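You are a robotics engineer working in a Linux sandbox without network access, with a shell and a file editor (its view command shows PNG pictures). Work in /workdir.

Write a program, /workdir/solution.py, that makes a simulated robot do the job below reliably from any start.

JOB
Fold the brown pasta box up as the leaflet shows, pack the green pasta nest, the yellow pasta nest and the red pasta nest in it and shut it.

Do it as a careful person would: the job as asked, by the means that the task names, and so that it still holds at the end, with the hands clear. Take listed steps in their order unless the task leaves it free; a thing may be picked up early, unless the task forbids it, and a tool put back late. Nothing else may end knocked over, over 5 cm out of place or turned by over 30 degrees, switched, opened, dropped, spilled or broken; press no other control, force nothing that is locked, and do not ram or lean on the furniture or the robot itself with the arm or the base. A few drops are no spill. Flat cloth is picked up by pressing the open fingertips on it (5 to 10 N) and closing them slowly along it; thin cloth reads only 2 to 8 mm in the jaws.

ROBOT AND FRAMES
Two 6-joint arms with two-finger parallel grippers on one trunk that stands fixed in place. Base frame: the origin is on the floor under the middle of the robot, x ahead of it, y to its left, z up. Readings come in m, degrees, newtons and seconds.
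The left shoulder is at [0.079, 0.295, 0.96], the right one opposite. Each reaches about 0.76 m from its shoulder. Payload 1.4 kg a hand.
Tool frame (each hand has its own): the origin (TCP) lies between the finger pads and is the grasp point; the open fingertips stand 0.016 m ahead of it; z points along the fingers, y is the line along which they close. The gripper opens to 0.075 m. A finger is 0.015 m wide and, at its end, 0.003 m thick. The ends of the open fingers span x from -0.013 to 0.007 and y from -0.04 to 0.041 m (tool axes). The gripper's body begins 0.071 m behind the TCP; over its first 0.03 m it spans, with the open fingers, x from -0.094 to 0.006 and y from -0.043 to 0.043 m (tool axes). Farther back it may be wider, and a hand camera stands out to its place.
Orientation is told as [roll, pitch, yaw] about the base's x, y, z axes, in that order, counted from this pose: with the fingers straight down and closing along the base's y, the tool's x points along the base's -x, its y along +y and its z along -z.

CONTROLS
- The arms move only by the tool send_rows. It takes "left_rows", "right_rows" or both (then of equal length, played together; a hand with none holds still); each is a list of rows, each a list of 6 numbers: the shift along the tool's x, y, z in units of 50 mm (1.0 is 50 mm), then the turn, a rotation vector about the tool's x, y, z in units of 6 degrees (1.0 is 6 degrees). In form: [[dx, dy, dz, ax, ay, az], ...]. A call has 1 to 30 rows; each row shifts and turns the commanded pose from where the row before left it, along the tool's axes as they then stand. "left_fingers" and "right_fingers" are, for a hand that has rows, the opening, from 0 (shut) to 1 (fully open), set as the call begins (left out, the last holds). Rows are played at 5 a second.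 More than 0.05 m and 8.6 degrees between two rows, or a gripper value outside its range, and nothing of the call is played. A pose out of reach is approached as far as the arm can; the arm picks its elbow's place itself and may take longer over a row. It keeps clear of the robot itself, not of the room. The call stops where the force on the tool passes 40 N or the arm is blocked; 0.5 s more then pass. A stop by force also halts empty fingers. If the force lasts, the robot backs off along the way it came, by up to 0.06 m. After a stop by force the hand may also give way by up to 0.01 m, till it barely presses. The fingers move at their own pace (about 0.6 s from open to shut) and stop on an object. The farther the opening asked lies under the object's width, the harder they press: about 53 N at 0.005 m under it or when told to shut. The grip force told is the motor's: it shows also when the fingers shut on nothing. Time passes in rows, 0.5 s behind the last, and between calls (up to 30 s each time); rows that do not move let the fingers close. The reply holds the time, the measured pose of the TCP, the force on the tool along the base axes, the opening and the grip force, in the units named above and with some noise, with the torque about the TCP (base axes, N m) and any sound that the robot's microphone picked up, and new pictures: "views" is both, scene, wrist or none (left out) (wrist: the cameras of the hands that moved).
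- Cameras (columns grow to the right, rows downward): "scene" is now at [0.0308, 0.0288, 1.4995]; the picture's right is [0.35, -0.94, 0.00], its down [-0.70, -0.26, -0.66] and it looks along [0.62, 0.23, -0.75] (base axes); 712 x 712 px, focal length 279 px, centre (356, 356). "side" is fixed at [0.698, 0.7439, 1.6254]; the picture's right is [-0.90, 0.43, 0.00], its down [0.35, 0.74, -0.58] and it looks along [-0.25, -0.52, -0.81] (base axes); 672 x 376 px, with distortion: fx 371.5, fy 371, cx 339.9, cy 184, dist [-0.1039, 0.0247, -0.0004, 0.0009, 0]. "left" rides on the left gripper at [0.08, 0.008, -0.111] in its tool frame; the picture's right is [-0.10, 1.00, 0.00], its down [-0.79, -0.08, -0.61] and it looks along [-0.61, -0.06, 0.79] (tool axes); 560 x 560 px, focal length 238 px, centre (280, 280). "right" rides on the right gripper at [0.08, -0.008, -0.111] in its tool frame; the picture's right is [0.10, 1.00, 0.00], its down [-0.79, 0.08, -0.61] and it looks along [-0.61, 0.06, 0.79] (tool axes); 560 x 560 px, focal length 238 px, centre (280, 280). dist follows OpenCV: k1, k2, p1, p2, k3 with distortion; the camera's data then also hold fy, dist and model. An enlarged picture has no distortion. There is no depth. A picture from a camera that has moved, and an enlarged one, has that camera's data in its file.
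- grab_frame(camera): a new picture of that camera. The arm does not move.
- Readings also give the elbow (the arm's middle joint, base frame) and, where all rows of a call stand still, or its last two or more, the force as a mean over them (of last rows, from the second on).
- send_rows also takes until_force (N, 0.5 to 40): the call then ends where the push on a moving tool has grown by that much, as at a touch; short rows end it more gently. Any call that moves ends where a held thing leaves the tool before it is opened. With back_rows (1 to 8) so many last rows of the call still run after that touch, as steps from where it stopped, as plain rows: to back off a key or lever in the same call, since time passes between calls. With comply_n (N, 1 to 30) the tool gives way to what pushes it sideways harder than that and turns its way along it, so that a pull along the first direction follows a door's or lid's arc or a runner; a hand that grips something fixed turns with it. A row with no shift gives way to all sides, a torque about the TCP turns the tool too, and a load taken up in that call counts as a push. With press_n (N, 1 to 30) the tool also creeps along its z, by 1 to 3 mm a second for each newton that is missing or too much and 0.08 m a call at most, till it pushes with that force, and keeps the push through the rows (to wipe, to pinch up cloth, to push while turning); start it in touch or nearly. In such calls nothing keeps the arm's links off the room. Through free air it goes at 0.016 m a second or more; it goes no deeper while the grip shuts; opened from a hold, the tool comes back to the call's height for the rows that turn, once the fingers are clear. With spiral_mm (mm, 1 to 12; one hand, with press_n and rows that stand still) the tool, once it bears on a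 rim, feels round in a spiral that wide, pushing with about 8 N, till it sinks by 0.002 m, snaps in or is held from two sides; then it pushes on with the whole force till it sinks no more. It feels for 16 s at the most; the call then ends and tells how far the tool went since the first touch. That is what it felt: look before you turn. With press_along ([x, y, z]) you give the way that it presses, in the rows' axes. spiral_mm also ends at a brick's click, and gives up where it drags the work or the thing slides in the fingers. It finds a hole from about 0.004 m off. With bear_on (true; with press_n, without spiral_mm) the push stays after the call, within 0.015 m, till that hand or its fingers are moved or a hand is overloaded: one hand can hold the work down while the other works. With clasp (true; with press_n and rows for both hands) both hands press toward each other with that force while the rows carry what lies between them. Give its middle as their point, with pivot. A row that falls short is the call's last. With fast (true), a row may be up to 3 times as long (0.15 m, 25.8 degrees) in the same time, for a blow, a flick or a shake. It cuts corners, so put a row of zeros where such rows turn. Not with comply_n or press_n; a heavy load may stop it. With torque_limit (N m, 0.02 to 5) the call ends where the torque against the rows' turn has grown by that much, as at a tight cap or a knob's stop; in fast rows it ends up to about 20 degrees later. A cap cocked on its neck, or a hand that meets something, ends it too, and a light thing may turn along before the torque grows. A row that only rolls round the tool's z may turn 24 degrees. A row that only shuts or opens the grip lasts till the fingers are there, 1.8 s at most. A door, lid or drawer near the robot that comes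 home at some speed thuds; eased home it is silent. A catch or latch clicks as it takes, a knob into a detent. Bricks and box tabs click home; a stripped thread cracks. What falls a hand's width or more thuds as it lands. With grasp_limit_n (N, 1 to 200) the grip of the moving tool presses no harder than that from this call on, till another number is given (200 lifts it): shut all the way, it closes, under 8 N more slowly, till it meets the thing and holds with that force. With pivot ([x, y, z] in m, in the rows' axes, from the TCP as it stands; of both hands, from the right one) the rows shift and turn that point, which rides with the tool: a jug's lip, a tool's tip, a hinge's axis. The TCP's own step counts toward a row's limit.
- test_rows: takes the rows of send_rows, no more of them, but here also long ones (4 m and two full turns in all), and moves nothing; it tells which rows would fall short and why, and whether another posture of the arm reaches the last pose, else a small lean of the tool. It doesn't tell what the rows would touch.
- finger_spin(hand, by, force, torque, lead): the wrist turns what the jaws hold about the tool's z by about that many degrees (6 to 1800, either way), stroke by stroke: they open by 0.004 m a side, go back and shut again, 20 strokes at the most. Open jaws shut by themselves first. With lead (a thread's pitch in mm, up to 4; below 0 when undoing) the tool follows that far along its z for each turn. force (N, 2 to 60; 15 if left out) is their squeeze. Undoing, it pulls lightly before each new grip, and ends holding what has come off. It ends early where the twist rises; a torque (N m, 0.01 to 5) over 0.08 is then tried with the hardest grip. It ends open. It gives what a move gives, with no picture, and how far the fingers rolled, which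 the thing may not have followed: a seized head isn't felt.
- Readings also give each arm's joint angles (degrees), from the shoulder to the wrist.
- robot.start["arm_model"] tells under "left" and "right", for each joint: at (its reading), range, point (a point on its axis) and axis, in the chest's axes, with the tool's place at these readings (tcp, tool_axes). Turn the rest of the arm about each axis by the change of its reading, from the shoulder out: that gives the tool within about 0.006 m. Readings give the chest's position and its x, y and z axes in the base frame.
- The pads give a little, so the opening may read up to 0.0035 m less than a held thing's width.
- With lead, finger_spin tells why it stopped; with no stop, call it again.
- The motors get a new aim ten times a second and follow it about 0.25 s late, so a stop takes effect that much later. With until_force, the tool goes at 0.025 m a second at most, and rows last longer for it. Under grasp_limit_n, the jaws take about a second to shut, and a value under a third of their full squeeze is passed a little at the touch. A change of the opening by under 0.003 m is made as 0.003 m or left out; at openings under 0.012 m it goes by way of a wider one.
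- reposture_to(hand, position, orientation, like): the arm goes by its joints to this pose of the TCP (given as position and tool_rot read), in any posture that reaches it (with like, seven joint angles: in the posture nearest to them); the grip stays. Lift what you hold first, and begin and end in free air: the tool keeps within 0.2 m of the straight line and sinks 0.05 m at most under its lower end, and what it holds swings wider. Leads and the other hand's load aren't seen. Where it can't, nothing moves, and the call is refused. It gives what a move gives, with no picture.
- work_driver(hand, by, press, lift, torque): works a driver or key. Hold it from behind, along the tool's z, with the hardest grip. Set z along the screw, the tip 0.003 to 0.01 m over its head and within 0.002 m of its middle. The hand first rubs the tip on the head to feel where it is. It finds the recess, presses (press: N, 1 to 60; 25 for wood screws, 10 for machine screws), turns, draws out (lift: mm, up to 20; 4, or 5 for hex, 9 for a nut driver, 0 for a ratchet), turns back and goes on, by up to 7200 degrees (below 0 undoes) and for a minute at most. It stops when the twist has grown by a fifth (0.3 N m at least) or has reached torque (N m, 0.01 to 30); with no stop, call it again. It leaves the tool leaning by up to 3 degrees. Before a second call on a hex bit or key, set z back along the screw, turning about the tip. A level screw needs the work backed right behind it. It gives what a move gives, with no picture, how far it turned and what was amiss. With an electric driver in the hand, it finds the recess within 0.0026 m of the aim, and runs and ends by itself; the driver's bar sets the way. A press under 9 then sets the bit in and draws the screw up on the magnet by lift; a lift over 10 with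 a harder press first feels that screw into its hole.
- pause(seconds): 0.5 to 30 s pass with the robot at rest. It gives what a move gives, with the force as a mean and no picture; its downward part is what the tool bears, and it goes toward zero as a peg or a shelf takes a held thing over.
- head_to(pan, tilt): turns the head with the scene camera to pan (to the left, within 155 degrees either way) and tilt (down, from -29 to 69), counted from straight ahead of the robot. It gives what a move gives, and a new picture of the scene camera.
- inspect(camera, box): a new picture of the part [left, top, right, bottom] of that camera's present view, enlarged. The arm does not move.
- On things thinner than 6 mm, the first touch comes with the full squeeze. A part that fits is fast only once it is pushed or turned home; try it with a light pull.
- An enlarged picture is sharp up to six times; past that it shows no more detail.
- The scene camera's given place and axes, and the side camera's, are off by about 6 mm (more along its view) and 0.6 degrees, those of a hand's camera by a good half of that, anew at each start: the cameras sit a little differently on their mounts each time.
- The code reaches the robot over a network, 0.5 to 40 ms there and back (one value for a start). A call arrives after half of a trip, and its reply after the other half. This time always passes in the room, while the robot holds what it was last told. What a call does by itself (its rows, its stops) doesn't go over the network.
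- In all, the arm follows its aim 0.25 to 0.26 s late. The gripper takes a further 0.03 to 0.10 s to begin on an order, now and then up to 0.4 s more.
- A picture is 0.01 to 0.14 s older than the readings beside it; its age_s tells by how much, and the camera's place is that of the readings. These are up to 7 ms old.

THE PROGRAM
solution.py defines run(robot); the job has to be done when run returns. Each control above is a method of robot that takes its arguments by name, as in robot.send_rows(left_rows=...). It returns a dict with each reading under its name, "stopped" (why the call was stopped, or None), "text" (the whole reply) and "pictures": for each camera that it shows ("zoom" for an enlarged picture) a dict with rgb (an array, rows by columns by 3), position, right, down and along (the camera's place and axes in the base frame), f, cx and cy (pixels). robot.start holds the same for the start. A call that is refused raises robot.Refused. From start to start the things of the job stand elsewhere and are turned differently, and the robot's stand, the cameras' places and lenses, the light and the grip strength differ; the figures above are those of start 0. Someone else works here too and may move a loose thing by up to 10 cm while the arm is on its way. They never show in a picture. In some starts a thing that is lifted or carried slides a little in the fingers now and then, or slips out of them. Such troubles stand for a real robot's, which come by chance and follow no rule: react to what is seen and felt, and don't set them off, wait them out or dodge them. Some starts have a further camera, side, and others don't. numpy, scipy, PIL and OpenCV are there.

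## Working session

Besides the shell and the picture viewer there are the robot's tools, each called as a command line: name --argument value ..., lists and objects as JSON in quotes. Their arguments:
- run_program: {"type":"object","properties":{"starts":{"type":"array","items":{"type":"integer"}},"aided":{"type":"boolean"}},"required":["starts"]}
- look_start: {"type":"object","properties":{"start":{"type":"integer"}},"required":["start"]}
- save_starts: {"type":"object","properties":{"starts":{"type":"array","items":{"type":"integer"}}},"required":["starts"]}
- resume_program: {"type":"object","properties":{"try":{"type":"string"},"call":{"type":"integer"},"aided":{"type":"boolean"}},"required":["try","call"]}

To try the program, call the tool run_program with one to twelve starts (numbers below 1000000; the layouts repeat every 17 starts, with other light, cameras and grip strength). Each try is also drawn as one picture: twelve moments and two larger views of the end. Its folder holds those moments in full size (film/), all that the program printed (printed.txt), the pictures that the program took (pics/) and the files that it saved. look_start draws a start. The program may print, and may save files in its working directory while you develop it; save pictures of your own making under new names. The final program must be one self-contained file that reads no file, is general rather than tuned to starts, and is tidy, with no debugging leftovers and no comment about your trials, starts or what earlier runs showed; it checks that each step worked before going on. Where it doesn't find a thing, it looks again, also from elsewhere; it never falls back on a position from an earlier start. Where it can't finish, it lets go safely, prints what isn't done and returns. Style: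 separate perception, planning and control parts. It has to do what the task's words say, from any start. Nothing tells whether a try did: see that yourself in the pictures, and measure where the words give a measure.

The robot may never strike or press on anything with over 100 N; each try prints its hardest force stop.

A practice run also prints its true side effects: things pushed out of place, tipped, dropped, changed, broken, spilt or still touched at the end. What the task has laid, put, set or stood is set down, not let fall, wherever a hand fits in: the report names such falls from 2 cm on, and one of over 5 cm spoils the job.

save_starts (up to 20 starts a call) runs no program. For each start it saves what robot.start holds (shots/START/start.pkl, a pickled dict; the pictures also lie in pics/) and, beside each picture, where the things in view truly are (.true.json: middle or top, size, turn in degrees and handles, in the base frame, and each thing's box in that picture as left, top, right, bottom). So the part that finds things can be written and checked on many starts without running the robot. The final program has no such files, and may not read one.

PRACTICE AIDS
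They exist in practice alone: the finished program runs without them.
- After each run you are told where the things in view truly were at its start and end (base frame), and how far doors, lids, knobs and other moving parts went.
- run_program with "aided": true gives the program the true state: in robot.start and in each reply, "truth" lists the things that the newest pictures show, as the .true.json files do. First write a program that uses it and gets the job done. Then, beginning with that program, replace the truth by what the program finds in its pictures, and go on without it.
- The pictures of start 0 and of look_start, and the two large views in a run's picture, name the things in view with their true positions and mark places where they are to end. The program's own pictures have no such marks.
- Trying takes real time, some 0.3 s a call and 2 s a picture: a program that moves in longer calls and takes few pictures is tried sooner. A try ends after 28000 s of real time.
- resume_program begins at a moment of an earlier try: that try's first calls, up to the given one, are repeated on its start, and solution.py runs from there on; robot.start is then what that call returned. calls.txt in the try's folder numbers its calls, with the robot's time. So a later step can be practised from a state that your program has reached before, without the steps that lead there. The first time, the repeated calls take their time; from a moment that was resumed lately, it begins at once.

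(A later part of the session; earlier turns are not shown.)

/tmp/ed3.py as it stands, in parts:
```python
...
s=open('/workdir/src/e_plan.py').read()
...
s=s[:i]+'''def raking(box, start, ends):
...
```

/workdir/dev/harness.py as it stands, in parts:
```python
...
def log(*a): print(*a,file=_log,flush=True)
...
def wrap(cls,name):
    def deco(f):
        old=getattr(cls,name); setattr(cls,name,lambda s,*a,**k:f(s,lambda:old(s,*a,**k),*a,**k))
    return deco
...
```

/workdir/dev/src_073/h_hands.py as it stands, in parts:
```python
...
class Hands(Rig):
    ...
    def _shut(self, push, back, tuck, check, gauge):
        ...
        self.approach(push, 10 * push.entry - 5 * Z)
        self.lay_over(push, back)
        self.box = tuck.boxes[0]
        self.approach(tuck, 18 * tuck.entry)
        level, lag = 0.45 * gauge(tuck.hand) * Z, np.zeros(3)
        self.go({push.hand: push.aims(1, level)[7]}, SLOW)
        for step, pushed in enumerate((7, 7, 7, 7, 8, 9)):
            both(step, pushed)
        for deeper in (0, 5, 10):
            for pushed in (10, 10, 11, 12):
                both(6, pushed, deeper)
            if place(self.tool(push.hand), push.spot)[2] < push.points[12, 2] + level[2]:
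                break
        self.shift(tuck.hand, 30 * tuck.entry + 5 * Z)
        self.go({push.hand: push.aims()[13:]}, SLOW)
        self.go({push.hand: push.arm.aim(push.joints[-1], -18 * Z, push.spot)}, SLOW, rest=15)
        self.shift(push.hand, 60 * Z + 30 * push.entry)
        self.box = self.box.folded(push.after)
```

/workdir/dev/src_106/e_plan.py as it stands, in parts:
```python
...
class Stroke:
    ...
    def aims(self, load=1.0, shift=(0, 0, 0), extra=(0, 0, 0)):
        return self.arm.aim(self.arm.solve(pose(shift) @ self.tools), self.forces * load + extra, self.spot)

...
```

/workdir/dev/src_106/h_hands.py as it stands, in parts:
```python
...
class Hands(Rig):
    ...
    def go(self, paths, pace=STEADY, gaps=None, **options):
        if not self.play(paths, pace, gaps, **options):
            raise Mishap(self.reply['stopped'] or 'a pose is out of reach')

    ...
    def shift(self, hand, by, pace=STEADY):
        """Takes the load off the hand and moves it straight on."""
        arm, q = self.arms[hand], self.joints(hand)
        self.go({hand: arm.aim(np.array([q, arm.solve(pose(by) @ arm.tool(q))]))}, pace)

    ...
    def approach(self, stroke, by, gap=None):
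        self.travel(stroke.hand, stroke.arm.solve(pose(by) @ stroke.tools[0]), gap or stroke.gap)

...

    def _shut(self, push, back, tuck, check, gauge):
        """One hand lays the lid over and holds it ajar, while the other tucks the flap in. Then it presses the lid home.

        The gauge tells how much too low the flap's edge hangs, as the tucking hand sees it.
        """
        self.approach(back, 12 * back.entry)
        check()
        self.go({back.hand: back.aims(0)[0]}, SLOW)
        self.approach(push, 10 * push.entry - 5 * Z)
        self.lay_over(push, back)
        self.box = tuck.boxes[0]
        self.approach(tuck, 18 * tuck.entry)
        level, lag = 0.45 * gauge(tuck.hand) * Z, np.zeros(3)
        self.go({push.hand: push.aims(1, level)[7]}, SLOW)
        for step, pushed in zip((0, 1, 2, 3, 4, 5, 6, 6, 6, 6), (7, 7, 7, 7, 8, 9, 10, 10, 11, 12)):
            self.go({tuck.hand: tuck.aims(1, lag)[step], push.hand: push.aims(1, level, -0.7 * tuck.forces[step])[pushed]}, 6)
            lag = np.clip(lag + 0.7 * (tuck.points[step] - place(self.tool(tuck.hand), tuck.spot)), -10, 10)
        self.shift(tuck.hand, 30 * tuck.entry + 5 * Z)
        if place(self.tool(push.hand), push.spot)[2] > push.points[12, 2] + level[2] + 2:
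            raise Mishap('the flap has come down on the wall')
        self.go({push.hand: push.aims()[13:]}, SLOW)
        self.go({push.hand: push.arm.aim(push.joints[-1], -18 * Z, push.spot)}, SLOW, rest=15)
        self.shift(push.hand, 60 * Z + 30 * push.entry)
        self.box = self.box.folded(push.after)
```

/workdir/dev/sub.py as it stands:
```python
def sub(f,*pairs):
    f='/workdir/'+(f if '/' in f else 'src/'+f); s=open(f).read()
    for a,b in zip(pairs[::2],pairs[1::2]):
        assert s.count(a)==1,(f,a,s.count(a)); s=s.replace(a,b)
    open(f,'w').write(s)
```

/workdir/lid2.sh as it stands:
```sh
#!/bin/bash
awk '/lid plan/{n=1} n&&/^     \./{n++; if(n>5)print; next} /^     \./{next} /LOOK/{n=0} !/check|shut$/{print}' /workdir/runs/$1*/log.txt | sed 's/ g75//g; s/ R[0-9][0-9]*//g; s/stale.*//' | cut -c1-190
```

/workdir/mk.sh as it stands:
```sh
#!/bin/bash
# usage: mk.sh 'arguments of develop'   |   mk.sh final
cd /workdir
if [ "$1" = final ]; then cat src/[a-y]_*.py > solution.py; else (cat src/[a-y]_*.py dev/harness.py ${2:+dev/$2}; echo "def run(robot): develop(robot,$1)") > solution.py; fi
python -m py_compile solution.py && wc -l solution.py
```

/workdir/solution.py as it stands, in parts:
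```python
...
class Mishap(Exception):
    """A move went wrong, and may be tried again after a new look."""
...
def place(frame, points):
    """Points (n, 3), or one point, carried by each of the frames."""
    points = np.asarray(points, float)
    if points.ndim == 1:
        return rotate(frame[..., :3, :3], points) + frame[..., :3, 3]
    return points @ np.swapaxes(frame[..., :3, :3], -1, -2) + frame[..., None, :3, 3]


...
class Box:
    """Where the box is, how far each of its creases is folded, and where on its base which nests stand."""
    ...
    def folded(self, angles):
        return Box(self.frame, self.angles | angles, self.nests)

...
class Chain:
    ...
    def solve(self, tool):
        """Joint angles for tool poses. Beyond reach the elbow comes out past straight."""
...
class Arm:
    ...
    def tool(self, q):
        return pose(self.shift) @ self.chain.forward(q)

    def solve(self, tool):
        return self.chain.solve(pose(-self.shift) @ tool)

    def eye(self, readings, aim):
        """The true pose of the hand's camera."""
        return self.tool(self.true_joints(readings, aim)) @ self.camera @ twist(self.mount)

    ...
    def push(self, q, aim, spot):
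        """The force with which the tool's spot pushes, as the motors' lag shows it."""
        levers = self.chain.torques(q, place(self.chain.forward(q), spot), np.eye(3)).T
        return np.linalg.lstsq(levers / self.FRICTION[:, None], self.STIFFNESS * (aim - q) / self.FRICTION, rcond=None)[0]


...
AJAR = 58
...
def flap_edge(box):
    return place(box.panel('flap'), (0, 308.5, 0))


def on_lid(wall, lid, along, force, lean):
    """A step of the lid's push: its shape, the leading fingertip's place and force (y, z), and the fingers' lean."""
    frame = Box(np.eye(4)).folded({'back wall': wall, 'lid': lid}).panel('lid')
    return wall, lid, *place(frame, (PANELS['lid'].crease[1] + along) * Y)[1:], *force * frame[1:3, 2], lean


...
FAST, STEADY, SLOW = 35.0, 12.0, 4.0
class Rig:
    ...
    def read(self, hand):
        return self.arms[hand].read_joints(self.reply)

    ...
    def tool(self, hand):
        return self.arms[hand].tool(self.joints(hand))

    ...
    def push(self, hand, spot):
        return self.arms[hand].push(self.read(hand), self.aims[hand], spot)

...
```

```bash
cd /workdir && python - <<'E'
exec(open('/workdir/dev/sub.py').read())
sub('h_hands.py',
'''    def _shut(self, push, back, tuck, check, gauge):
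        """One hand lays the lid over and holds it ajar, while the other tucks the flap in. Then it presses the lid home.

        The gauge tells how much too low the flap's edge hangs, as the tucking hand sees it.
        """
''','''    def tuck_in(self, push, tuck, level, deeper):
        """Bends the flap in as the lid comes down. Tells whether the lid has sunk as far as it does with the flap behind the wall."""
        lag = np.zeros(3)
        self.go({push.hand: push.aims(1, level)[7]}, SLOW)
        for step, pushed in zip((0, 1, 2, 3, 4, 5, 6, 6, 6, 6), (7, 7, 7, 7, 8, 9, 10, 10, 11, 12)):
            inward = -deeper * min(step / 4, 1) * tuck.entry
            self.go({tuck.hand: tuck.aims(1, inward + lag)[step], push.hand: push.aims(1, level, -0.7 * tuck.forces[step])[pushed]}, 6)
            lag = np.clip(lag + 0.7 * (tuck.points[step] + inward - place(self.tool(tuck.hand), tuck.spot)), -10, 10)
        self.shift(tuck.hand, 30 * tuck.entry + 5 * Z)
        return place(self.tool(push.hand), push.spot)[2] <= push.points[12, 2] + level[2] + 2

    def _shut(self, push, back, tuck, check, gauge):
        """One hand lays the lid over and holds it ajar, while the other tucks the flap in. Then it presses the lid home.

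        The gauge tells how much too low the flap's edge hangs, as the tucking hand sees it. Where that edge comes down
        on the wall, the lid is let up again, and the flap is pushed deeper.
        """
''',
'''        self.approach(tuck, 18 * tuck.entry)
        level, lag = 0.45 * gauge(tuck.hand) * Z, np.zeros(3)
        self.go({push.hand: push.aims(1, level)[7]}, SLOW)
        for step, pushed in zip((0, 1, 2, 3, 4, 5, 6, 6, 6, 6), (7, 7, 7, 7, 8, 9, 10, 10, 11, 12)):
            self.go({tuck.hand: tuck.aims(1, lag)[step], push.hand: push.aims(1, level, -0.7 * tuck.forces[step])[pushed]}, 6)
            lag = np.clip(lag + 0.7 * (tuck.points[step] - place(self.tool(tuck.hand), tuck.spot)), -10, 10)
        self.shift(tuck.hand, 30 * tuck.entry + 5 * Z)
        if place(self.tool(push.hand), push.spot)[2] > push.points[12, 2] + level[2] + 2:
            raise Mishap('the flap has come down on the wall')
''','''        for deeper in (0, 5, 10):
            self.approach(tuck, 18 * tuck.entry)
            if deeper:
                self.go({push.hand: np.array([push.aims(0, 6 * Z)[7], push.aims()[7]])}, SLOW)
            if self.tuck_in(push, tuck, 0.45 * gauge(tuck.hand) * Z, deeper):
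                break
        else:
            raise Mishap('the flap has come down on the wall')
''')
E
cat > dev/xl.py <<'E'
SHORT=[9,0,0]
@wrap(Hands,'_shut')
def _(s,old,push,back,tuck,**k):
    e=SHORT.pop(0) if SHORT else 0; log('    short by',e)
    for i in range(len(tuck.tools)):
        d=e*min(i/4,1)*tuck.entry; tuck.tools[i,:3,3]+=d
    tuck.joints=tuck.arm.solve(tuck.tools)
    if not isinstance(getattr(type(tuck),'points',None),property): tuck.points=place(tuck.tools,tuck.spot)
    return old()
@wrap(Hands,'tuck_in')
def _(s,old,push,tuck,level,deeper):
    r=old(); log('    TUCK deeper',deeper,'level',round(level[2],1),'->',r,'over',round(place(s.tool(push.hand),push.spot)[2]-push.points[12,2]-level[2],1)); return r
E
sed -n 8,27p src/e_plan.py; ./mk.sh 'truth=False,resume="107_start151:531",first=16' xl.py
```

```text
ROLL_GAP = 62
COUNTER = -0.7 * np.array([1, 1, 0])


def spread(count, most):
    return np.unique(np.linspace(0, count - 1, most).round().astype(int))


class Stroke:
    """One of the choices for one arm: its tool poses, and the force that a spot of the hand exerts at each."""

    def __init__(self, arm, choices, index, cost):
        self.arm, self.hand, self.cost = arm, arm.hand, cost
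        self.tools, self.spot, self.forces = choices.tools[index], choices.spots[index], choices.forces[index]
        self.gap, self.boxes, self.entry = choices.gap, choices.boxes, choices.entry
        self.manner, self.after, self.strain = choices.manner, choices.after, choices.strain
        self.joints, self.points = arm.solve(self.tools), place(self.tools, self.spot)

    def aims(self, load=1.0, shift=(0, 0, 0), extra=(0, 0, 0)):
        return self.arm.aim(self.arm.solve(pose(shift) @ self.tools), self.forces * load + extra, self.spot)
2706 solution.py
```

resume_program --try "107_start151" --call 531 --aided true

```text
start 151: the program ran to its end; ended at 1201 s after 3 calls; force stops 0; side effects: none; picture: runs/110_start151/film.png
truly, at the start (base frame, m): brown pasta box middle [0.476, 0.171, 0.751], turned 0.0 degrees; green pasta nest middle [0.41, -0.125, 0.771], turned -90.0 degrees; brown pasta box inside top [0.476, 0.173, 0.753], turned 0.0 degrees; yellow pasta nest middle [0.5, -0.125, 0.771], turned -40.0 degrees; red pasta nest middle [0.59, -0.125, 0.771], turned 10.0 degrees; brown pasta box left side middle [0.36, 0.171, 0.751], turned to 0.0 degrees (shut 90.0, open 0.0); pasta board middle [0.5, -0.125, 0.754], turned -90.0 degrees; brown pasta box left front ear middle [0.36, 0.069, 0.751], turned to -0.0 degrees (shut 90.0, open 0.0); brown pasta box left back ear middle [0.361, 0.271, 0.751], turned to 0.0 degrees (shut 90.0, open 0.0); brown pasta box inner wall middle [0.476, 0.016, 0.751], turned to 0.0 degrees (shut 90.0, open 0.0); brown pasta box wall top middle [0.476, 0.043, 0.751], turned to -0.0 degrees (shut 90.0, open 0.0); brown pasta box front wall middle [0.476, 0.07, 0.751], turned to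 -0.0 degrees (shut 90.0, open 0.0); brown pasta box back wall middle [0.476, 0.272, 0.751], turned to -0.0 degrees (shut 90.0, open 0.0); brown pasta box left lid wing middle [0.371, 0.371, 0.751], turned to 0.0 degrees (shut 90.0, open 0.0); brown pasta box lid middle [0.476, 0.367, 0.751], turned to 0.0 degrees (shut 90.0, open 0.0); brown pasta box right side middle [0.592, 0.171, 0.751], turned to 0.0 degrees (shut 90.0, open 0.0)
truly, at the end (base frame, m): brown pasta box middle [0.521, 0.104, 0.751], turned 42.0 degrees; green pasta nest middle [0.562, 0.125, 0.765], turned -89.0 degrees; brown pasta box inside top [0.52, 0.105, 0.753], turned 42.0 degrees; yellow pasta nest middle [0.494, 0.13, 0.765], turned -39.0 degrees; red pasta nest middle [0.496, 0.059, 0.765], turned 11.0 degrees; brown pasta box wall top middle [0.571, 0.049, 0.8], turned to 80.5 degrees (shut 90.0, open 0.0); brown pasta box front wall middle [0.573, 0.047, 0.776], turned to 89.5 degrees (shut 90.0, open 0.0); brown pasta box inner wall middle [0.568, 0.052, 0.777], turned to 98.5 degrees (shut 90.0, open 0.0); brown pasta box left front ear middle [0.524, 0.007, 0.776], turned to 89.6 degrees (shut 90.0, open 0.0); brown pasta box left side middle [0.453, 0.042, 0.776], turned to 89.0 degrees (shut 90.0, open 0.0); brown pasta box right side middle [0.589, 0.166, 0.776], turned to 88.7 degrees (shut 90.0, open 0.0); brown pasta box left back ear middle [0.425, 0.113, 0.776], turned to 93.0 degrees (shut 90.0, open 0.0); pasta board middle [0.5, -0.125, 0.754], turned -90.0 degrees; brown pasta box right back ear middle [0.52, 0.202, 0.776], turned to 89.3 degrees (shut 90.0, open 0.0); brown pasta box back wall middle [0.458, 0.174, 0.768], turned to 42.7 degrees (shut 90.0, open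 0.0); brown pasta box lid flap middle [0.387, 0.252, 0.912], turned to 52.2 degrees (shut 90.0, open 0.0)
truly, parts that move: brown pasta box left side turns from 90 (shut) to 0 (open) degrees: 0 at the start, 0 to 89 on the way, 89 at the end; brown pasta box left front ear turns from 90 (shut) to 0 (open) degrees: -0 at the start, -0 to 89.6 on the way, 89.6 at the end; brown pasta box left back ear turns from 90 (shut) to 0 (open) degrees: 0 at the start, 0 to 93 on the way, 93 at the end; brown pasta box inner wall turns from 90 (shut) to 0 (open) degrees: 0 at the start, 0 to 98.5 on the way, 98.5 at the end; brown pasta box wall top turns from 90 (shut) to 0 (open) degrees: -0 at the start, -0 to 80.5 on the way, 80.5 at the end; brown pasta box front wall turns from 90 (shut) to 0 (open) degrees: -0 at the start, -0 to 89.5 on the way, 89.5 at the end; brown pasta box back wall turns from 90 (shut) to 0 (open) degrees: -0 at the start, -0 to 42.7 on the way, 42.7 at the end; brown pasta box left lid wing turns from 90 (shut) to 0 (open) degrees: 0 at the start, 0 to 93.7 on the way, 93.7 at the end
```

```bash
cd /workdir && ./lid2.sh 110
```

```text
resume /workdir/runs/107_start151/ck/531.pkl 1194.9 ['stopped', 'text', 't', 'left_position', 'left_tool_rot', 'left_contact_force']
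== 16 shutting the lid t=1195 mem=102
  PLAN shut:l0.0 z(0,-77,-64)x(-10,-0,0) hold:r1.0 z(59,33,-74)x(-6,8,-1) hold:r0.5 z(59,-0,-81)x(-8,-2,-6)
    short by 9
CRASH   ~~~~~~~^^^^^^^^^^^^^^^^^^^^^^^^^^^^^^^^^^^^
  File "solution.py", line 1987, in go
    if not self.play(paths, pace, gaps, **options):
           ~~~~~~~~~^^^^^^^^^^^^^^^^^^^^^^^^^^^^^^
  File "solution.py", line 2584, in <lambda>
    old=getattr(cls,name); setattr(cls,name,lambda s,*a,**k:f(s,lambda:old(s,*a,**k),*a,**k))
                                                            ~^^^^^^^^^^^^^^^^^^^^^^^^^^^^^^^
  File "solution.py", line 2594, in _
    now=show(Dev.angles).split()+([f'@{fmt(b.frame[:2,3])},{yaw(b.frame):.0f}']+[f'tilt{Dev.tilt}']*(Dev.tilt>0) if Dev.frame is not None else [])
        ~~~~^^^^^^^^^^^^
  File "solution.py", line 2560, in show
    def show(a): return ' '.join(f'{k}={a[n]:.0f}' for n,k in SHORT.items() if abs(a.get(n,0))>0.5)
                                                              ^^^^^^^^^^^
AttributeError: 'list' object has no attribute 'items'
```

```bash
cd /workdir && sed -i 's/SHORT/MISS/g' dev/xl.py && ./mk.sh 'truth=False,resume="107_start151:531",first=16' xl.py
```

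```text
2706 solution.py
```

resume_program --try "107_start151" --call 531 --aided true

```text
start 151: the program ran to its end; ended at 1610 s after 241 calls; force stops 0; side effects: none; picture: runs/111_start151/film.png
truly, at the start (base frame, m): brown pasta box middle [0.476, 0.171, 0.751], turned 0.0 degrees; green pasta nest middle [0.41, -0.125, 0.771], turned -90.0 degrees; brown pasta box inside top [0.476, 0.173, 0.753], turned 0.0 degrees; yellow pasta nest middle [0.5, -0.125, 0.771], turned -40.0 degrees; red pasta nest middle [0.59, -0.125, 0.771], turned 10.0 degrees; brown pasta box left side middle [0.36, 0.171, 0.751], turned to 0.0 degrees (shut 90.0, open 0.0); pasta board middle [0.5, -0.125, 0.754], turned -90.0 degrees; brown pasta box left front ear middle [0.36, 0.069, 0.751], turned to -0.0 degrees (shut 90.0, open 0.0); brown pasta box left back ear middle [0.361, 0.271, 0.751], turned to 0.0 degrees (shut 90.0, open 0.0); brown pasta box inner wall middle [0.476, 0.016, 0.751], turned to 0.0 degrees (shut 90.0, open 0.0); brown pasta box wall top middle [0.476, 0.043, 0.751], turned to -0.0 degrees (shut 90.0, open 0.0); brown pasta box front wall middle [0.476, 0.07, 0.751], turned to -0.0 degrees (shut 90.0, open 0.0); brown pasta box back wall middle [0.476, 0.272, 0.751], turned to -0.0 degrees (shut 90.0, open 0.0); brown pasta box left lid wing middle [0.371, 0.371, 0.751], turned to 0.0 degrees (shut 90.0, open 0.0); brown pasta box lid middle [0.476, 0.367, 0.751], turned to 0.0 degrees (shut 90.0, open 0.0); brown pasta box right side middle [0.592, 0.171, 0.751], turned to 0.0 degrees (shut 90.0, open 0.0)
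truly, at the end (base frame, m): brown pasta box middle [0.465, 0.128, 0.751], turned 25.0 degrees; green pasta nest middle [0.515, 0.131, 0.765], turned -106.0 degrees; brown pasta box inside top [0.464, 0.13, 0.753], turned 25.0 degrees; yellow pasta nest middle [0.447, 0.158, 0.765], turned -56.0 degrees; red pasta nest middle [0.429, 0.084, 0.765], turned -6.0 degrees; brown pasta box lid flap middle [0.444, 0.174, 0.94], turned to 26.9 degrees (shut 90.0, open 0.0); brown pasta box lid middle [0.429, 0.205, 0.858], turned to 54.6 degrees (shut 90.0, open 0.0); brown pasta box left lid wing middle [0.358, 0.152, 0.856], turned to 90.5 degrees (shut 90.0, open 0.0); brown pasta box right lid wing middle [0.516, 0.225, 0.856], turned to 90.2 degrees (shut 90.0, open 0.0); brown pasta box back wall middle [0.427, 0.211, 0.771], turned to 52.4 degrees (shut 90.0, open 0.0); brown pasta box left back ear middle [0.375, 0.168, 0.776], turned to 88.4 degrees (shut 90.0, open 0.0); brown pasta box right back ear middle [0.493, 0.223, 0.776], turned to 88.1 degrees (shut 90.0, open 0.0); brown pasta box left side middle [0.382, 0.089, 0.776], turned to 89.0 degrees (shut 90.0, open 0.0); brown pasta box right side middle [0.548, 0.167, 0.776], turned to 89.0 degrees (shut 90.0, open 0.0); pasta board middle [0.5, -0.125, 0.754], turned -90.0 degrees; brown pasta box wall top middle [0.496, 0.061, 0.8], turned to 81.2 degrees (shut 90.0, open 0.0)
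truly, parts that move: brown pasta box left side turns from 90 (shut) to 0 (open) degrees: 0 at the start, 0 to 89 on the way, 89 at the end; brown pasta box left front ear turns from 90 (shut) to 0 (open) degrees: -0 at the start, -0 to 89.6 on the way, 89.6 at the end; brown pasta box left back ear turns from 90 (shut) to 0 (open) degrees: 0 at the start, 0 to 93 on the way, 88.4 at the end; brown pasta box inner wall turns from 90 (shut) to 0 (open) degrees: 0 at the start, 0 to 99.3 on the way, 97.8 at the end; brown pasta box wall top turns from 90 (shut) to 0 (open) degrees: -0 at the start, -0 to 81.2 on the way, 81.2 at the end; brown pasta box front wall turns from 90 (shut) to 0 (open) degrees: -0 at the start, -0 to 89.6 on the way, 89.5 at the end; brown pasta box back wall turns from 90 (shut) to 0 (open) degrees: -0 at the start, -0 to 90.7 on the way, 52.4 at the end; brown pasta box left lid wing turns from 90 (shut) to 0 (open) degrees: 0 at the start, 0 to 93.7 on the way, 90.5 at the end
```

```bash
cd /workdir && ./lid2.sh 111
```

```text
resume /workdir/runs/107_start151/ck/531.pkl 1194.9 ['stopped', 'text', 't', 'left_position', 'left_tool_rot', 'left_contact_force']
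== 16 shutting the lid t=1195 mem=102
  PLAN shut:l0.0 z(0,-77,-64)x(-10,-0,0) hold:r1.0 z(59,33,-74)x(-6,8,-1) hold:r0.5 z(59,-0,-81)x(-8,-2,-6)
    short by 9
    lid plan -84,114 seen -85,112 true -84,113 q=0.31
     . 551 r 1,-70,82 F1,4,1 | l -2,22,86 F0,-3,-3 || P=83
     . 552 r 1,-65,75 F1,3,1 | l -2,21,84 F0,-4,-4 || D=59 P=91
     . 553 r 1,-68,66 F0,3,0 | l -1,19,80 F0,-4,-6 || D=62 @514,99,42
     . 554 r -0,-68,54 F-3,2,3 | l -2,17,76 F0,-1,-5 || D=67 P=90 @513,99,41
     . 555 r 0,-70,56 F-2,3,3 | l -1,17,76 F0,-2,-6 || D=66 P=87
     . 556 r -0,-78,52 F-1,5,4 | l -1,14,74 F1,-5,-14 || D=69 P=78 @513,98,41
     . 557 r -1,-81,48 F-3,7,7 | l -1,13,73 F1,-9,-23 || D=71 P=73
     . 558 r 4,-115,56 F3,0,-1 || lb=89 rb=89 B=87 D=90 P=26 @512,100,41
    TUCK deeper 0 level 0.7 -> True over -6.0
     . 559 l -1,11,55 F1,-0,-14 || lb=90 rb=94 B=91 D=87 P=25
     . 560 l -2,10,54 F1,1,-21 || D=88 P=12
     . 561 l -3,42,109 F1,5,5 || lb=89 rb=88 B=72 D=58 P=30 lw=93 @513,98,41
  LOOK #565 t=1249 q=0.41 l3/-0.06 r9/0.33 @513,97,41 err -0.4,-0.8,-0.2 [P=-3] cpu 3: L=90 R=89 lf=89 rf=89 lb=89 rb=88 F=89 T=79 I=98 B=52 D=52 P=30 lw=93 rw=93 
  PLAN shut:l0.1 z(-21,-96,-17)x(-10,2,0) hold:r0.8 z(59,33,-74)x(-6,8,-1) hold:r0.5 z(59,0,-81)x(-8,-2,-6)
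    short by 0
    lid plan -85,131 seen -89,112 true -88,113 q=0.27
     . 584 r 3,-66,78 F-1,4,2 | l -2,21,88 F1,-3,-1 || P=82 @512,100,39
     . 585 r 3,-61,74 F0,4,1 | l -2,21,87 F-0,-5,-4 || P=88
     . 586 r 2,-60,64 F-1,3,2 | l -1,19,84 F0,-6,-5 || B=84 D=69 P=92 rw=92
     . 587 r 1,-62,57 F-2,3,3 | l -2,18,80 F0,-4,-5 || D=71 P=91 @511,100,39
     . 588 r 1,-62,57 F-2,3,3 | l -2,18,80 F0,-4,-5 || P=90
     . 589 r 0,-68,54 F-2,3,4 | l -1,16,77 F0,-8,-13 || B=85 D=73 P=84
     . 590 r 1,-76,50 F-3,6,6 | l -0,15,74 F0,-9,-21 || D=75 P=73 @510,99,39
     . 591 r 5,-108,56 F-1,-0,1 || B=87 D=89 P=26 lw=92 @510,102,39
    TUCK deeper 0 level 8.2 -> True over -14.2
     . 592 l 0,12,54 F-1,-4,-17 || lb=90 rb=93 B=91 D=87 P=21
     . 593 l -1,12,54 F-1,-3,-25 || D=88 P=11
     . 594 l -1,44,111 F-0,0,0 || lb=89 rb=88 B=71 D=58 P=29 @510,101,39
  LOOK #598 t=1304 q=0.41 l3/-0.05 r10/0.33 @510,101,39 err -0.0,-0.0,0.2 [P=-3] cpu 3: L=89 R=89 lf=89 rf=89 lb=89 rb=88 F=89 T=79 I=99 B=52 D=52 P=29 lw=92 rw=92 
  PLAN shut:l0.4 z(-21,-96,-17)x(-10,2,0) hold:r1.1 z(59,43,-69)x(-6,8,0) hold:r0.8 z(59,7,-81)x(-8,2,-6)
    short by 0
    lid plan -85,131 seen -89,114 true -86,115 q=0.31
     . 617 r 1,-69,80 F0,4,2 | l -3,21,87 F0,-1,-1 || B=83 D=66 P=70
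     . 618 r -0,-62,75 F-1,4,2 | l -3,20,87 F0,-3,-3 || P=81
     . 619 r -0,-58,64 F-3,2,3 | l -2,19,84 F0,-6,-5 || B=84 D=68 P=90 @509,104,38
     . 620 r 0,-63,58 F-1,2,2 | l -2,18,80 F-0,-4,-5 || D=71 P=85
     . 621 r -0,-63,58 F-1,2,2 | l -2,18,80 F-0,-4,-5 || 
     . 622 r -1,-68,56 F-2,4,3 | l -2,17,77 F-1,-8,-14 || B=85 D=72 P=78
     . 623 r -0,-75,51 F-1,6,5 | l -1,15,75 F-1,-10,-22 || D=75 P=71 rw=91
     . 624 r 4,-110,58 F0,-0,1 || B=87 D=90 P=20 @507,109,38
    TUCK deeper 0 level 7.5 -> True over -14.1
     . 625 l -1,11,54 F-2,-4,-17 || lb=91 rb=92 B=91 D=87 P=17
     . 626 l -2,11,54 F-1,-3,-25 || D=88 P=11 @507,108,38
     . 627 l -4,42,111 F1,3,3 || lb=89 rb=88 B=72 D=58 P=28 @507,107,38
  LOOK #631 t=1358 q=0.42 l3/-0.05 r9/0.33 @507,107,38 err -0.4,0.2,0.5 [P=-3] cpu 3: L=89 R=89 lf=89 rf=89 lb=89 rb=88 F=89 T=78 I=99 B=52 D=53 P=28 lw=92 rw=91 
  PLAN shut:l0.6 z(0,-98,-17)x(-10,-0,0) hold:r1.1 z(59,52,-62)x(-8,4,-5) hold:r0.7 z(59,7,-81)x(-8,-1,-6)
    short by 0
    lid plan -85,131 seen -87,123 true -84,120 q=0.35
     . 650 r 0,-71,78 F-4,4,5 | l -1,20,86 F0,-5,-3 || P=72 @505,110,38
     . 651 r 1,-64,74 F-1,5,3 | l -0,21,86 F0,-8,-7 || P=81 @505,109,38
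     . 652 r 0,-62,66 F-1,5,3 | l -1,19,83 F0,-9,-8 || D=68 P=87
     . 653 r 0,-61,57 F-0,4,3 | l -1,17,79 F1,-8,-8 || D=71 P=90
     . 654 r 0,-62,56 F0,3,3 | l -1,17,79 F1,-7,-8 || 
     . 655 r 0,-67,53 F-0,4,4 | l -0,17,77 F-0,-12,-17 || B=85 D=73 P=83
     . 656 r -0,-71,52 F-1,5,5 | l -1,16,74 F-0,-14,-26 || D=74 P=79
     . 657 r 4,-110,59 F2,1,-2 || B=87 D=90 P=18 @503,112,38
    TUCK deeper 0 level 3.9 -> True over -9.8
     . 658 l -0,11,55 F-0,-5,-17 || lb=91 rb=92 B=91 D=87
     . 659 l -1,11,53 F0,-4,-25 || D=88 P=11
     . 660 l -2,41,113 F0,2,2 || lb=89 rb=88 B=71 D=58 P=28 lw=91 @503,111,38
  LOOK #664 t=1412 q=0.41 l3/-0.07 r9/0.36 @504,110,38 err 0.0,-1.5,-0.0 [P=-3] cpu 3: L=89 R=89 lf=89 rf=89 lb=89 rb=88 F=89 T=79 I=99 B=52 D=54 P=28 lw=91 rw=91 
  PLAN lug:l1.0 z(59,0,-81)x(-8,0,-6) 464,110 23
     lug
  LOOK #674 t=1452 q=0.43 l5/0.29 r8/0.34 @463,113,24 err -1.0,-0.5,-0.4 [] cpu 2: L=89 R=89 lf=88 rf=89 lb=89 rb=88 F=89 T=78 I=99 B=51 D=53 P=28 lw=91 rw=91 
  PLAN shut:l0.1 z(21,-96,-17)x(-10,-2,-0) hold:r0.3 z(21,52,-83)x(-7,7,3) hold:r0.2 z(41,0,-91)x(-9,-2,-4)
    short by 0
    lid plan -85,130 seen -90,122 true -87,117 q=0.31
     . 693 r -3,-70,75 F-0,5,3 | l -5,20,85 F1,-3,-2 || P=78
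     . 694 r -4,-65,70 F0,5,4 | l -5,20,84 F1,-5,-5 || P=87
     . 695 r -5,-60,63 F-0,4,4 | l -5,18,83 F1,-7,-7 || D=69 P=95 @465,117,24
     . 696 r -5,-60,60 F1,5,3 | l -4,18,80 F1,-9,-11 || D=70 P=94 @465,116,24
     . 697 r -4,-61,59 F1,5,3 | l -4,18,80 F1,-9,-11 || P=93
     . 698 r -4,-67,54 F1,5,3 | l -3,17,77 F2,-15,-20 || B=85 D=73 P=88
     . 699 r -5,-72,51 F1,7,5 | l -5,17,72 F2,-15,-28 || D=74 P=81 @466,116,24
     . 700 r -5,-108,52 F0,-0,2 || B=87 D=89 P=27 rw=90 @461,120,24
    TUCK deeper 0 level 3.6 -> True over -9.0
     . 701 l -4,11,54 F2,-6,-20 || lb=91 rb=91 B=91 D=87 P=14
     . 702 l -5,10,53 F2,-4,-27 || D=88 P=10
     . 703 l -3,43,109 F-0,1,1 || lb=89 rb=88 B=72 D=58 P=28 @461,119,24
  LOOK #707 t=1503 q=0.40 l5/0.04 r10/0.21 @462,118,24 err 0.9,-1.2,-0.1 [] cpu 2: L=89 R=89 lf=88 rf=89 lb=89 rb=88 F=90 T=78 I=98 B=52 D=54 P=28 lw=91 rw=90 
  PLAN shut:l0.6 z(21,-96,-17)x(-10,-2,-0) hold:r0.6 z(21,52,-83)x(-7,7,3) hold:r0.4 z(41,8,-91)x(-9,2,-4)
    short by 0
    lid plan -85,130 seen -85,118 true -86,117 q=0.32
     . 726 r -1,-69,76 F-1,4,4 | l -4,24,86 F0,-2,-2 || P=69 @462,118,24
     . 727 r -1,-61,71 F-0,5,3 | l -3,25,86 F1,-8,-8 || D=65 P=80
     . 728 r -1,-61,65 F1,6,3 | l -3,22,84 F1,-8,-9 || B=84 D=67 P=82
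     . 729 r -2,-61,58 F1,6,3 | l -3,21,82 F1,-9,-12 || D=69 P=83
     . 730 r -2,-60,56 F0,5,4 | l -3,21,81 F1,-9,-13 || P=85
     . 731 r -2,-64,54 F-0,6,5 | l -1,16,80 F2,-12,-20 || B=88 D=66
     . 732 r -3,-68,54 F1,7,5 | l -2,16,77 F2,-15,-29 || lb=90 P=82 @462,118,25
     . 733 r 3,-105,56 F0,-0,2 || lb=89 B=87 D=90 P=18 @457,124,24
    TUCK deeper 0 level 5.4 -> True over -11.6
     . 734 l -3,12,54 F2,-5,-19 || lb=91 rb=92 B=91 D=88 P=12 @459,122,24
     . 735 l -3,13,52 F2,-3,-25 || P=10 @459,121,24
     . 736 l -5,47,109 F-0,-1,-1 || lb=88 rb=88 B=70 D=58 P=30 @460,120,24
  LOOK #740 t=1556 q=0.42 l5/0.03 r9/0.20 @460,119,24 err -0.6,-0.9,0.3 [T=-3] cpu 3: L=89 R=89 lf=89 rf=89 lb=88 rb=88 F=90 T=81 I=99 B=52 D=54 P=30 lw=91 rw=90 
  PLAN shut:l0.6 z(21,-96,-17)x(-10,-2,-0) hold:r0.8 z(21,63,-75)x(-10,1,-2) hold:r0.5 z(41,8,-91)x(-9,2,-4)
    short by 0
    lid plan -85,129 seen -87,117 true -87,115 q=0.32
     . 758 r -3,-71,73 F-1,4,5 | l -4,21,84 F-0,-2,-2 || P=70
     . 759 r -3,-67,71 F1,5,3 | l -4,21,84 F0,-6,-6 || P=76
     . 760 r -4,-64,62 F-1,4,4 | l -4,19,82 F0,-7,-8 || B=85 D=69 P=84
     . 761 r -4,-65,62 F0,6,3 | l -4,18,81 F1,-10,-12 || B=86 D=68
     . 762 r -4,-64,59 F0,6,4 | l -4,18,80 F1,-9,-11 || D=69
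     . 763 r -4,-67,54 F-0,6,5 | l -2,15,78 F2,-13,-19 || B=87
     . 764 r -3,-75,52 F1,8,6 | l -3,14,72 F2,-13,-25 || B=88 D=70 P=76
     . 765 r 1,-110,51 F-1,-2,4 || B=87 D=90 P=14 lw=90 @456,127,25
    TUCK deeper 0 level 5.2 -> True over -12.7
     . 766 l -4,10,54 F2,-3,-18 || lb=92 rb=92 F=89 B=91 D=88 P=11 @458,124,25
     . 767 l -5,11,52 F1,-2,-25 || F=90 P=10
     . 768 l -7,45,109 F-1,1,1 || lb=88 rb=88 B=72 D=58 P=27 @458,123,25
  LOOK #772 t=1608 q=0.42 l5/-0.03 r10/0.20 @457,122,25 err -0.5,-0.1,-0.2 [rb=3 T=-3 rw=-3] cpu 3: L=89 R=89 lf=88 rf=89 lb=88 rb=88 F=89 T=81 I=99 B=52 D=55 P=27 lw=90 rw=90 
  withdraw
```

```bash
cd /workdir && cat dev/src_106/[a-y]_*.py > solution.py && md5sum solution.py
for f in runs/079*/log.txt runs/082*/log.txt runs/07[678]*/log.txt runs/107*/log.txt runs/085*/log.txt; do echo $f; awk '/lid plan/{n=1; print; next} n&&/^     \./{n++; if(n>=8&&n<=13)print; next} /LOOK/{n=0}' $f | sed 's/ g75//g; s/ R[0-9][0-9]*//g' | cut -c1-120; done 2>/dev/null | head -150
python - <<'E'
exec(''.join(open(f).read() for f in sorted(__import__('glob').glob('/workdir/src/[a-y]_*.py'))))
for r in ((AJAR,65,4.5,38),(60,65,5,37),(64,64,5.5,36),(68,62,6,35),(74,61,11,35),(80,60,16,34),(86,60,12,31)): print(np.round(on_lid(90,*r),1))
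b=Box(np.eye(4))
for B,D,P in ((90,58,50),(90,58,80),(90,58,94),(90,60,102),(90,64,104),(90,68,104),(90,74,100),(90.5,73.3,94.6),(84,69,92),(84,71,91),(85,73,84),(87,67,105),(87,70,104),(86,83,98)):
    print(B,D,P,flap_edge(b.folded({'back wall':B,'lid':D,'flap':P})).round(1))
E
```

```text
d41a2817038efa032af02850a58d3098  solution.py
runs/079_start51/log.txt
    lid plan -84,113 seen -87,101 true -86,102 q=0.36
     . 509 r -2,-60,65 F-1,3,2 | l 5,17,82 F-1,-6,-7 || B=86 D=68 P=100 @491,75,45
     . 510 r -3,-61,55 F-1,2,3 | l 5,16,78 F-1,-5,-7 || B=87 D=72 P=99
     . 511 r -3,-63,56 F-0,2,2 | l 5,16,78 F-1,-5,-7 || P=97
     . 512 r 1,-63,59 F-0,2,1 | l 6,15,67 F-1,-4,-9 || lb=89 rb=89 B=86 D=82 P=92 @490,76,45
     . 513 r -0,-61,58 F-1,0,1 | l 8,16,54 F-1,-0,-10 || lb=90 rb=90 B=87 D=93 P=86 @489,77,45
     . 514 r 3,-90,66 F1,-0,1 || D=94
runs/079_start53/log.txt
    lid plan -84,112 seen -89,103 true -87,106 q=0.36
     . 549 r -5,-56,66 F1,4,-1 | l -1,20,80 F-1,-3,-5 || B=89 D=64 P=108
     . 550 r -5,-58,58 F1,4,-0 | l -3,17,78 F0,1,-3 || B=90 D=66 P=106
     . 551 r -4,-58,57 F0,3,1 | l -3,17,77 F0,2,-2 || D=67
     . 552 r -5,-61,54 F-0,3,1 | l -1,20,66 F-1,-1,-9 || B=86 D=80 P=100 @497,93,48
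     . 553 r -8,-57,56 F-2,1,1 | l -1,18,50 F1,5,-4 || lb=90 rb=89 B=88 D=95 P=85 rw=94 @491,97,48
     . 554 r -11,-87,65 F-0,1,-2 || 
runs/079_start54/log.txt
    lid plan -84,115 seen -84,126 true -82,129 q=0.35
     . 588 r -2,-57,67 F2,6,-1 | l -4,22,77 F-0,-4,-7 || D=62 P=118
     . 589 r -1,-61,56 F1,5,-1 | l -4,20,72 F-0,-2,-6 || B=90 D=69 P=115
     . 590 r -1,-60,57 F1,4,-1 | l -4,20,72 F-0,-3,-6 || 
     . 591 r 1,-65,54 F1,5,-1 | l -2,22,64 F-1,-4,-12 || lb=90 rb=89 B=86 D=82 P=109
     . 592 r 5,-56,58 F0,1,-0 | l -1,17,49 F-0,-1,-13 || rb=91 T=82 B=90 D=93 P=87 @561,43,17
     . 593 r 4,-91,58 F-2,-0,1 || 
runs/079_start55/log.txt
    lid plan -84,115 seen -83,115 true -82,119 q=0.30
     . 581 r -3,-56,63 F-1,4,4 | l 1,20,84 F-1,-11,-11 || D=59 P=104
     . 582 r -3,-58,55 F-1,4,6 | l 2,17,81 F-1,-10,-12 || D=62 P=103
     . 583 r -3,-59,56 F-1,3,6 | l 2,17,81 F-1,-10,-12 || B=91 P=102
     . 584 r -2,-61,54 F-1,4,7 | l 2,15,74 F-0,-8,-15 || rb=91 B=90 D=70 P=104 @483,102,43
     . 585 r 3,-54,63 F-1,-0,4 | l 4,17,52 F-1,-4,-12 || lb=89 rb=90 B=87 D=93 P=87 @479,107,43
     . 586 r 4,-82,67 F-2,-0,2 || P=86
runs/079_start58/log.txt
    lid plan -84,113 seen -85,110 true -84,113 q=0.34
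     . 540 r 1,-52,65 F-0,4,4 | l 2,21,84 F-1,-7,-9 || lb=93 B=91 D=59 P=110 @472,108,44
     . 541 r 1,-54,57 F-2,3,5 | l 2,18,82 F0,-6,-9 || D=62 P=108
     . 542 r 0,-54,57 F-2,3,5 | l 2,18,81 F0,-6,-9 || 
     . 543 r 1,-57,55 F0,3,5 | l 2,17,73 F0,-4,-12 || B=89 D=72 P=110
     . 544 r 0,-58,59 F-0,0,4 | l 4,15,49 F0,0,-8 || lb=90 rb=90 B=88 D=95 P=85 rw=90 @467,116,44
     . 545 r 2,-89,66 F0,1,-0 || 
runs/079_start62/log.txt
    lid plan -84,116 seen -85,121 true -83,123 q=0.30
     . 553 r -5,-52,63 F2,5,1 | l -2,22,83 F-0,-7,-8 || D=60 P=112 @522,52,37
     . 554 r -6,-54,57 F2,4,2 | l -2,20,80 F-0,-6,-10 || D=63 P=111
     . 555 r -7,-54,56 F1,4,2 | l -3,21,81 F-0,-6,-10 || B=90 P=110 @523,52,37
     . 556 r -3,-56,58 F0,4,2 | l -2,20,67 F-0,-2,-10 || lb=89 rb=89 B=86 D=80 P=112 rw=90
     . 557 r 0,-55,61 F-1,1,1 | l -3,18,50 F-0,-0,-11 || lb=90 rb=90 B=88 D=95 P=85 @518,58,37
     . 558 r -3,-87,65 F-1,1,-1 || 
runs/079_start66/log.txt
    lid plan -84,115 seen -86,115 true -84,117 q=0.31
     . 549 r -1,-56,65 F-3,3,4 | l -4,18,81 F0,-3,-6 || D=60 P=107
     . 550 r -0,-59,58 F-2,3,3 | l -4,16,78 F0,-3,-7 || D=63 P=104
     . 551 r -1,-60,58 F-2,3,3 | l -4,16,78 F0,-3,-7 || 
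     . 552 r -2,-63,55 F-1,5,3 | l -3,14,76 F1,-4,-14 || D=66 P=103 @559,104,15
     . 553 r -3,-53,63 F1,2,0 | l -2,13,48 F0,1,-9 || lb=90 T=81 B=88 D=95 P=85 @558,109,15
     . 554 r -2,-86,61 F-2,-1,3 || 
runs/079_start67/log.txt
    lid plan -84,114 seen -88,113 true -85,116 q=0.31
     . 627 r 3,-53,64 F0,4,2 | l -2,19,84 F1,-2,-4 || D=60 P=112
     . 628 r 3,-53,57 F-1,3,3 | l -1,18,81 F1,-1,-6 || D=63 @492,53,43
     . 629 r 3,-57,57 F-0,4,2 | l -2,18,81 F1,-0,-6 || P=108
     . 630 r 0,-58,57 F0,3,2 | l -1,17,68 F1,0,-7 || lb=89 rb=89 B=86 D=80 @491,55,43
     . 631 r 3,-59,60 F0,1,0 | l -1,15,51 F1,4,-5 || lb=90 rb=90 B=88 D=95 P=85 @485,61,42
     . 632 r 9,-92,67 F0,0,0 || 
runs/082_start114/log.txt
    lid plan -84,112 seen -88,107 true -84,110 q=0.36
     . 512 r -4,-58,66 F3,5,-3 | l -2,16,83 F-0,-5,-5 || D=61 P=109 @494,40,47
     . 513 r -3,-59,61 F2,5,-3 | l -0,16,78 F-0,-4,-6 || D=64 P=108 @494,39,47
     . 514 r -3,-60,59 F2,5,-3 | l -1,16,78 F-0,-4,-6 || D=65 P=107
     . 515 r -5,-59,53 F1,4,-1 | l -1,15,69 F1,-3,-8 || B=87 D=77 P=110 @494,38,46
     . 516 r -7,-61,56 F1,3,-2 | l -0,14,51 F1,-0,-8 || lb=89 rb=90 B=88 D=94 P=86 @489,44,45
     . 517 r -8,-96,65 F2,2,-4 || P=85
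runs/082_start115/log.txt
    lid plan -84,113 seen -88,102 true -84,105 q=0.38
     . 550 r -1,-57,67 F0,4,1 | l -0,17,85 F-0,-2,-4 || D=60 P=108
     . 551 r -0,-58,57 F1,4,2 | l -0,15,80 F0,1,-3 || D=65
     . 552 r -0,-59,57 F-0,3,3 | l -0,15,80 F0,0,-3 || P=106
     . 553 r -1,-60,56 F-1,3,3 | l 1,16,69 F-0,-1,-8 || lb=93 rb=89 B=86 D=79 P=103
     . 554 r -2,-61,58 F-1,0,3 | l 1,14,50 F-0,3,-5 || lb=89 rb=90 B=88 D=95 P=85 rw=90 @487,128,41
     . 555 r -0,-90,64 F-0,-0,0 || rb=89
runs/082_start116/log.txt
runs/082_start117/log.txt
    lid plan -84,115 seen -87,121 true -83,117 q=0.23
     . 578 r -4,-56,66 F1,5,4 | l -3,20,79 F0,-7,-9 || D=61 P=108
     . 579 r -5,-59,57 F1,4,3 | l -4,18,76 F0,-5,-9 || B=90 D=64 P=107
     . 580 r -5,-58,57 F1,3,4 | l -4,18,76 F0,-5,-9 || 
     . 581 r -3,-61,56 F0,3,5 | l -3,18,64 F-0,-3,-11 || B=88 D=79 P=109 @548,112,30
     . 582 r 0,-52,64 F-0,0,2 | l -3,17,48 F-0,0,-10 || lb=90 rb=90 D=95 P=85 rw=93 @547,115,30
     . 583 r 3,-83,69 F0,0,1 || 
runs/076_start34/log.txt
    lid plan -84,114 seen -88,105 true -87,107 q=0.38
     . 575 r -0,-53,65 F-1,4,2 | l 1,20,80 F-0,-4,-5 || B=89 D=66 P=111
     . 576 r -3,-57,56 F-1,3,3 | l 1,18,77 F-0,-2,-4 || B=88 D=69 P=106
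     . 577 r -3,-60,55 F-0,2,2 | l 0,17,77 F-0,-1,-4 || D=70 P=102 @485,109,39
     . 578 r -0,-63,57 F0,2,1 | l 1,17,64 F-0,-1,-6 || lb=89 rb=89 B=86 D=83 P=92 rw=88 @484,111,39
     . 579 r -1,-61,57 F-0,0,2 | l 3,16,50 F-0,2,-6 || lb=90 B=88 D=95 P=85 @482,113,39
     . 580 r 2,-90,65 F-1,-0,1 || 
runs/077_start31/log.txt
    lid plan -84,115 seen -89,109 true -87,110 q=0.39
     . 633 r 0,-52,68 F-1,3,2 | l -5,20,82 F4,-10,-11 || D=60 P=115 @461,131,21
     . 634 r 0,-55,60 F-1,2,1 | l -4,18,79 F1,-5,-8 || D=65 P=111 @461,130,21
     . 635 r -0,-55,58 F-2,1,2 | l -4,18,79 F2,-6,-8 || D=66
     . 636 r -1,-60,55 F-1,3,3 | l -3,15,76 F1,-4,-13 || D=68 P=109 @462,129,21
     . 637 r 8,-59,64 F1,2,-1 | l -4,16,50 F-1,-1,-10 || B=88 D=94 P=85 @450,134,22
     . 638 r 6,-94,65 F-1,-0,-1 || rb=91
runs/078_start16/log.txt
    lid plan -84,114 seen -87,113 true -85,115 q=0.37
     . 542 r -1,-47,66 F2,4,1 | l 3,21,85 F-1,-8,-9 || D=59 P=119 @499,75,45
     . 543 r -1,-53,57 F2,4,0 | l 3,19,81 F-1,-6,-9 || B=90 D=63 P=113
     . 544 r -1,-54,58 F2,4,1 | l 3,19,81 F-1,-6,-9 || B=91 P=112
     . 545 r -0,-54,55 F1,3,2 | l 4,19,70 F-0,-2,-10 || lb=90 rb=90 B=86 D=79 P=113 @499,74,44
     . 546 r 1,-60,58 F0,1,1 | l 3,16,51 F-0,2,-8 || rb=89 B=88 D=95 P=84 @491,82,44
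     . 547 r 4,-91,64 F0,-0,1 || 
runs/107_start151/log.txt
    lid plan -84,114 seen -85,111 true -85,112 q=0.34
     . 553 r -0,-57,66 F1,4,1 | l -1,19,81 F0,-4,-6 || D=60 P=107
     . 554 r 0,-56,56 F-1,3,4 | l -2,17,77 F0,0,-4 || D=65 @515,98,42
     . 555 r -0,-58,56 F-1,3,4 | l -1,17,78 F1,-1,-5 || P=105 @514,98,42
     . 556 r -0,-63,60 F1,4,1 | l -1,17,63 F1,1,-6 || lb=89 rb=89 B=86 D=82 P=96 @513,99,41
     . 557 r 0,-55,62 F2,2,-0 | l 1,17,50 F0,3,-7 || lb=90 rb=90 B=88 D=94 P=85 rw=92 @511,101,41
     . 558 r 5,-85,69 F-1,-0,1 || 
runs/085_start116/log.txt
    lid plan -84,113 seen -89,105 true -83,109 q=0.35
     . 602 r -0,-59,69 F-0,4,2 | l -1,17,83 F0,-1,-3 || B=90 P=106
     . 603 r -1,-60,57 F-1,3,3 | l -1,15,78 F1,0,-2 || D=66 P=107
     . 604 r -0,-60,57 F-2,2,4 | l -1,15,78 F1,0,-2 || 
     . 605 r -1,-65,57 F-2,2,3 | l -2,15,64 F-0,4,-1 || lb=89 rb=89 B=86 D=82 P=94 @455,157,33
     . 606 r -1,-60,59 F-1,0,2 | l -2,16,52 F-1,4,-4 || rb=90 B=87 D=93 P=87 rw=89 @453,159,33
     . 607 r -1,-91,58 F-4,-2,4 || 
[90.  58.  22.1 85.  -2.4 -3.8 38. ]
[90.  60.  20.9 83.1 -2.5 -4.3 37. ]
[90.  64.  19.5 78.7 -2.4 -4.9 36. ]
[90.  68.  19.5 73.9 -2.2 -5.6 35. ]
[ 90.   74.   18.2  67.6  -3.  -10.6  35. ]
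[ 90.   80.   17.6  61.2  -2.8 -15.8  34. ]
[ 90.   86.   16.7  55.   -0.8 -12.   31. ]
90 58 50 [  0.  -84.  113.9]
90 58 80 [  0.  -73.   95.8]
90 58 94 [  0.  -65.1  89.9]
90 60 102 [  0.  -61.2  82.6]
90 64 104 [  0.  -61.8  72.5]
90 68 104 [  0.  -63.1  62.8]
90 74 100 [  0.  -66.5  48.5]
90.5 73.3 94.6 [  0.  -70.7  49.7]
84 69 92 [  0.  -64.3  77.7]
84 71 91 [  0.  -65.8  72.9]
85 73 84 [  0.  -72.2  67.5]
87 67 105 [  0.  -58.6  72.3]
87 70 104 [  0.  -60.3  65.2]
86 83 98 [  0.  -63.9  36. ]
```

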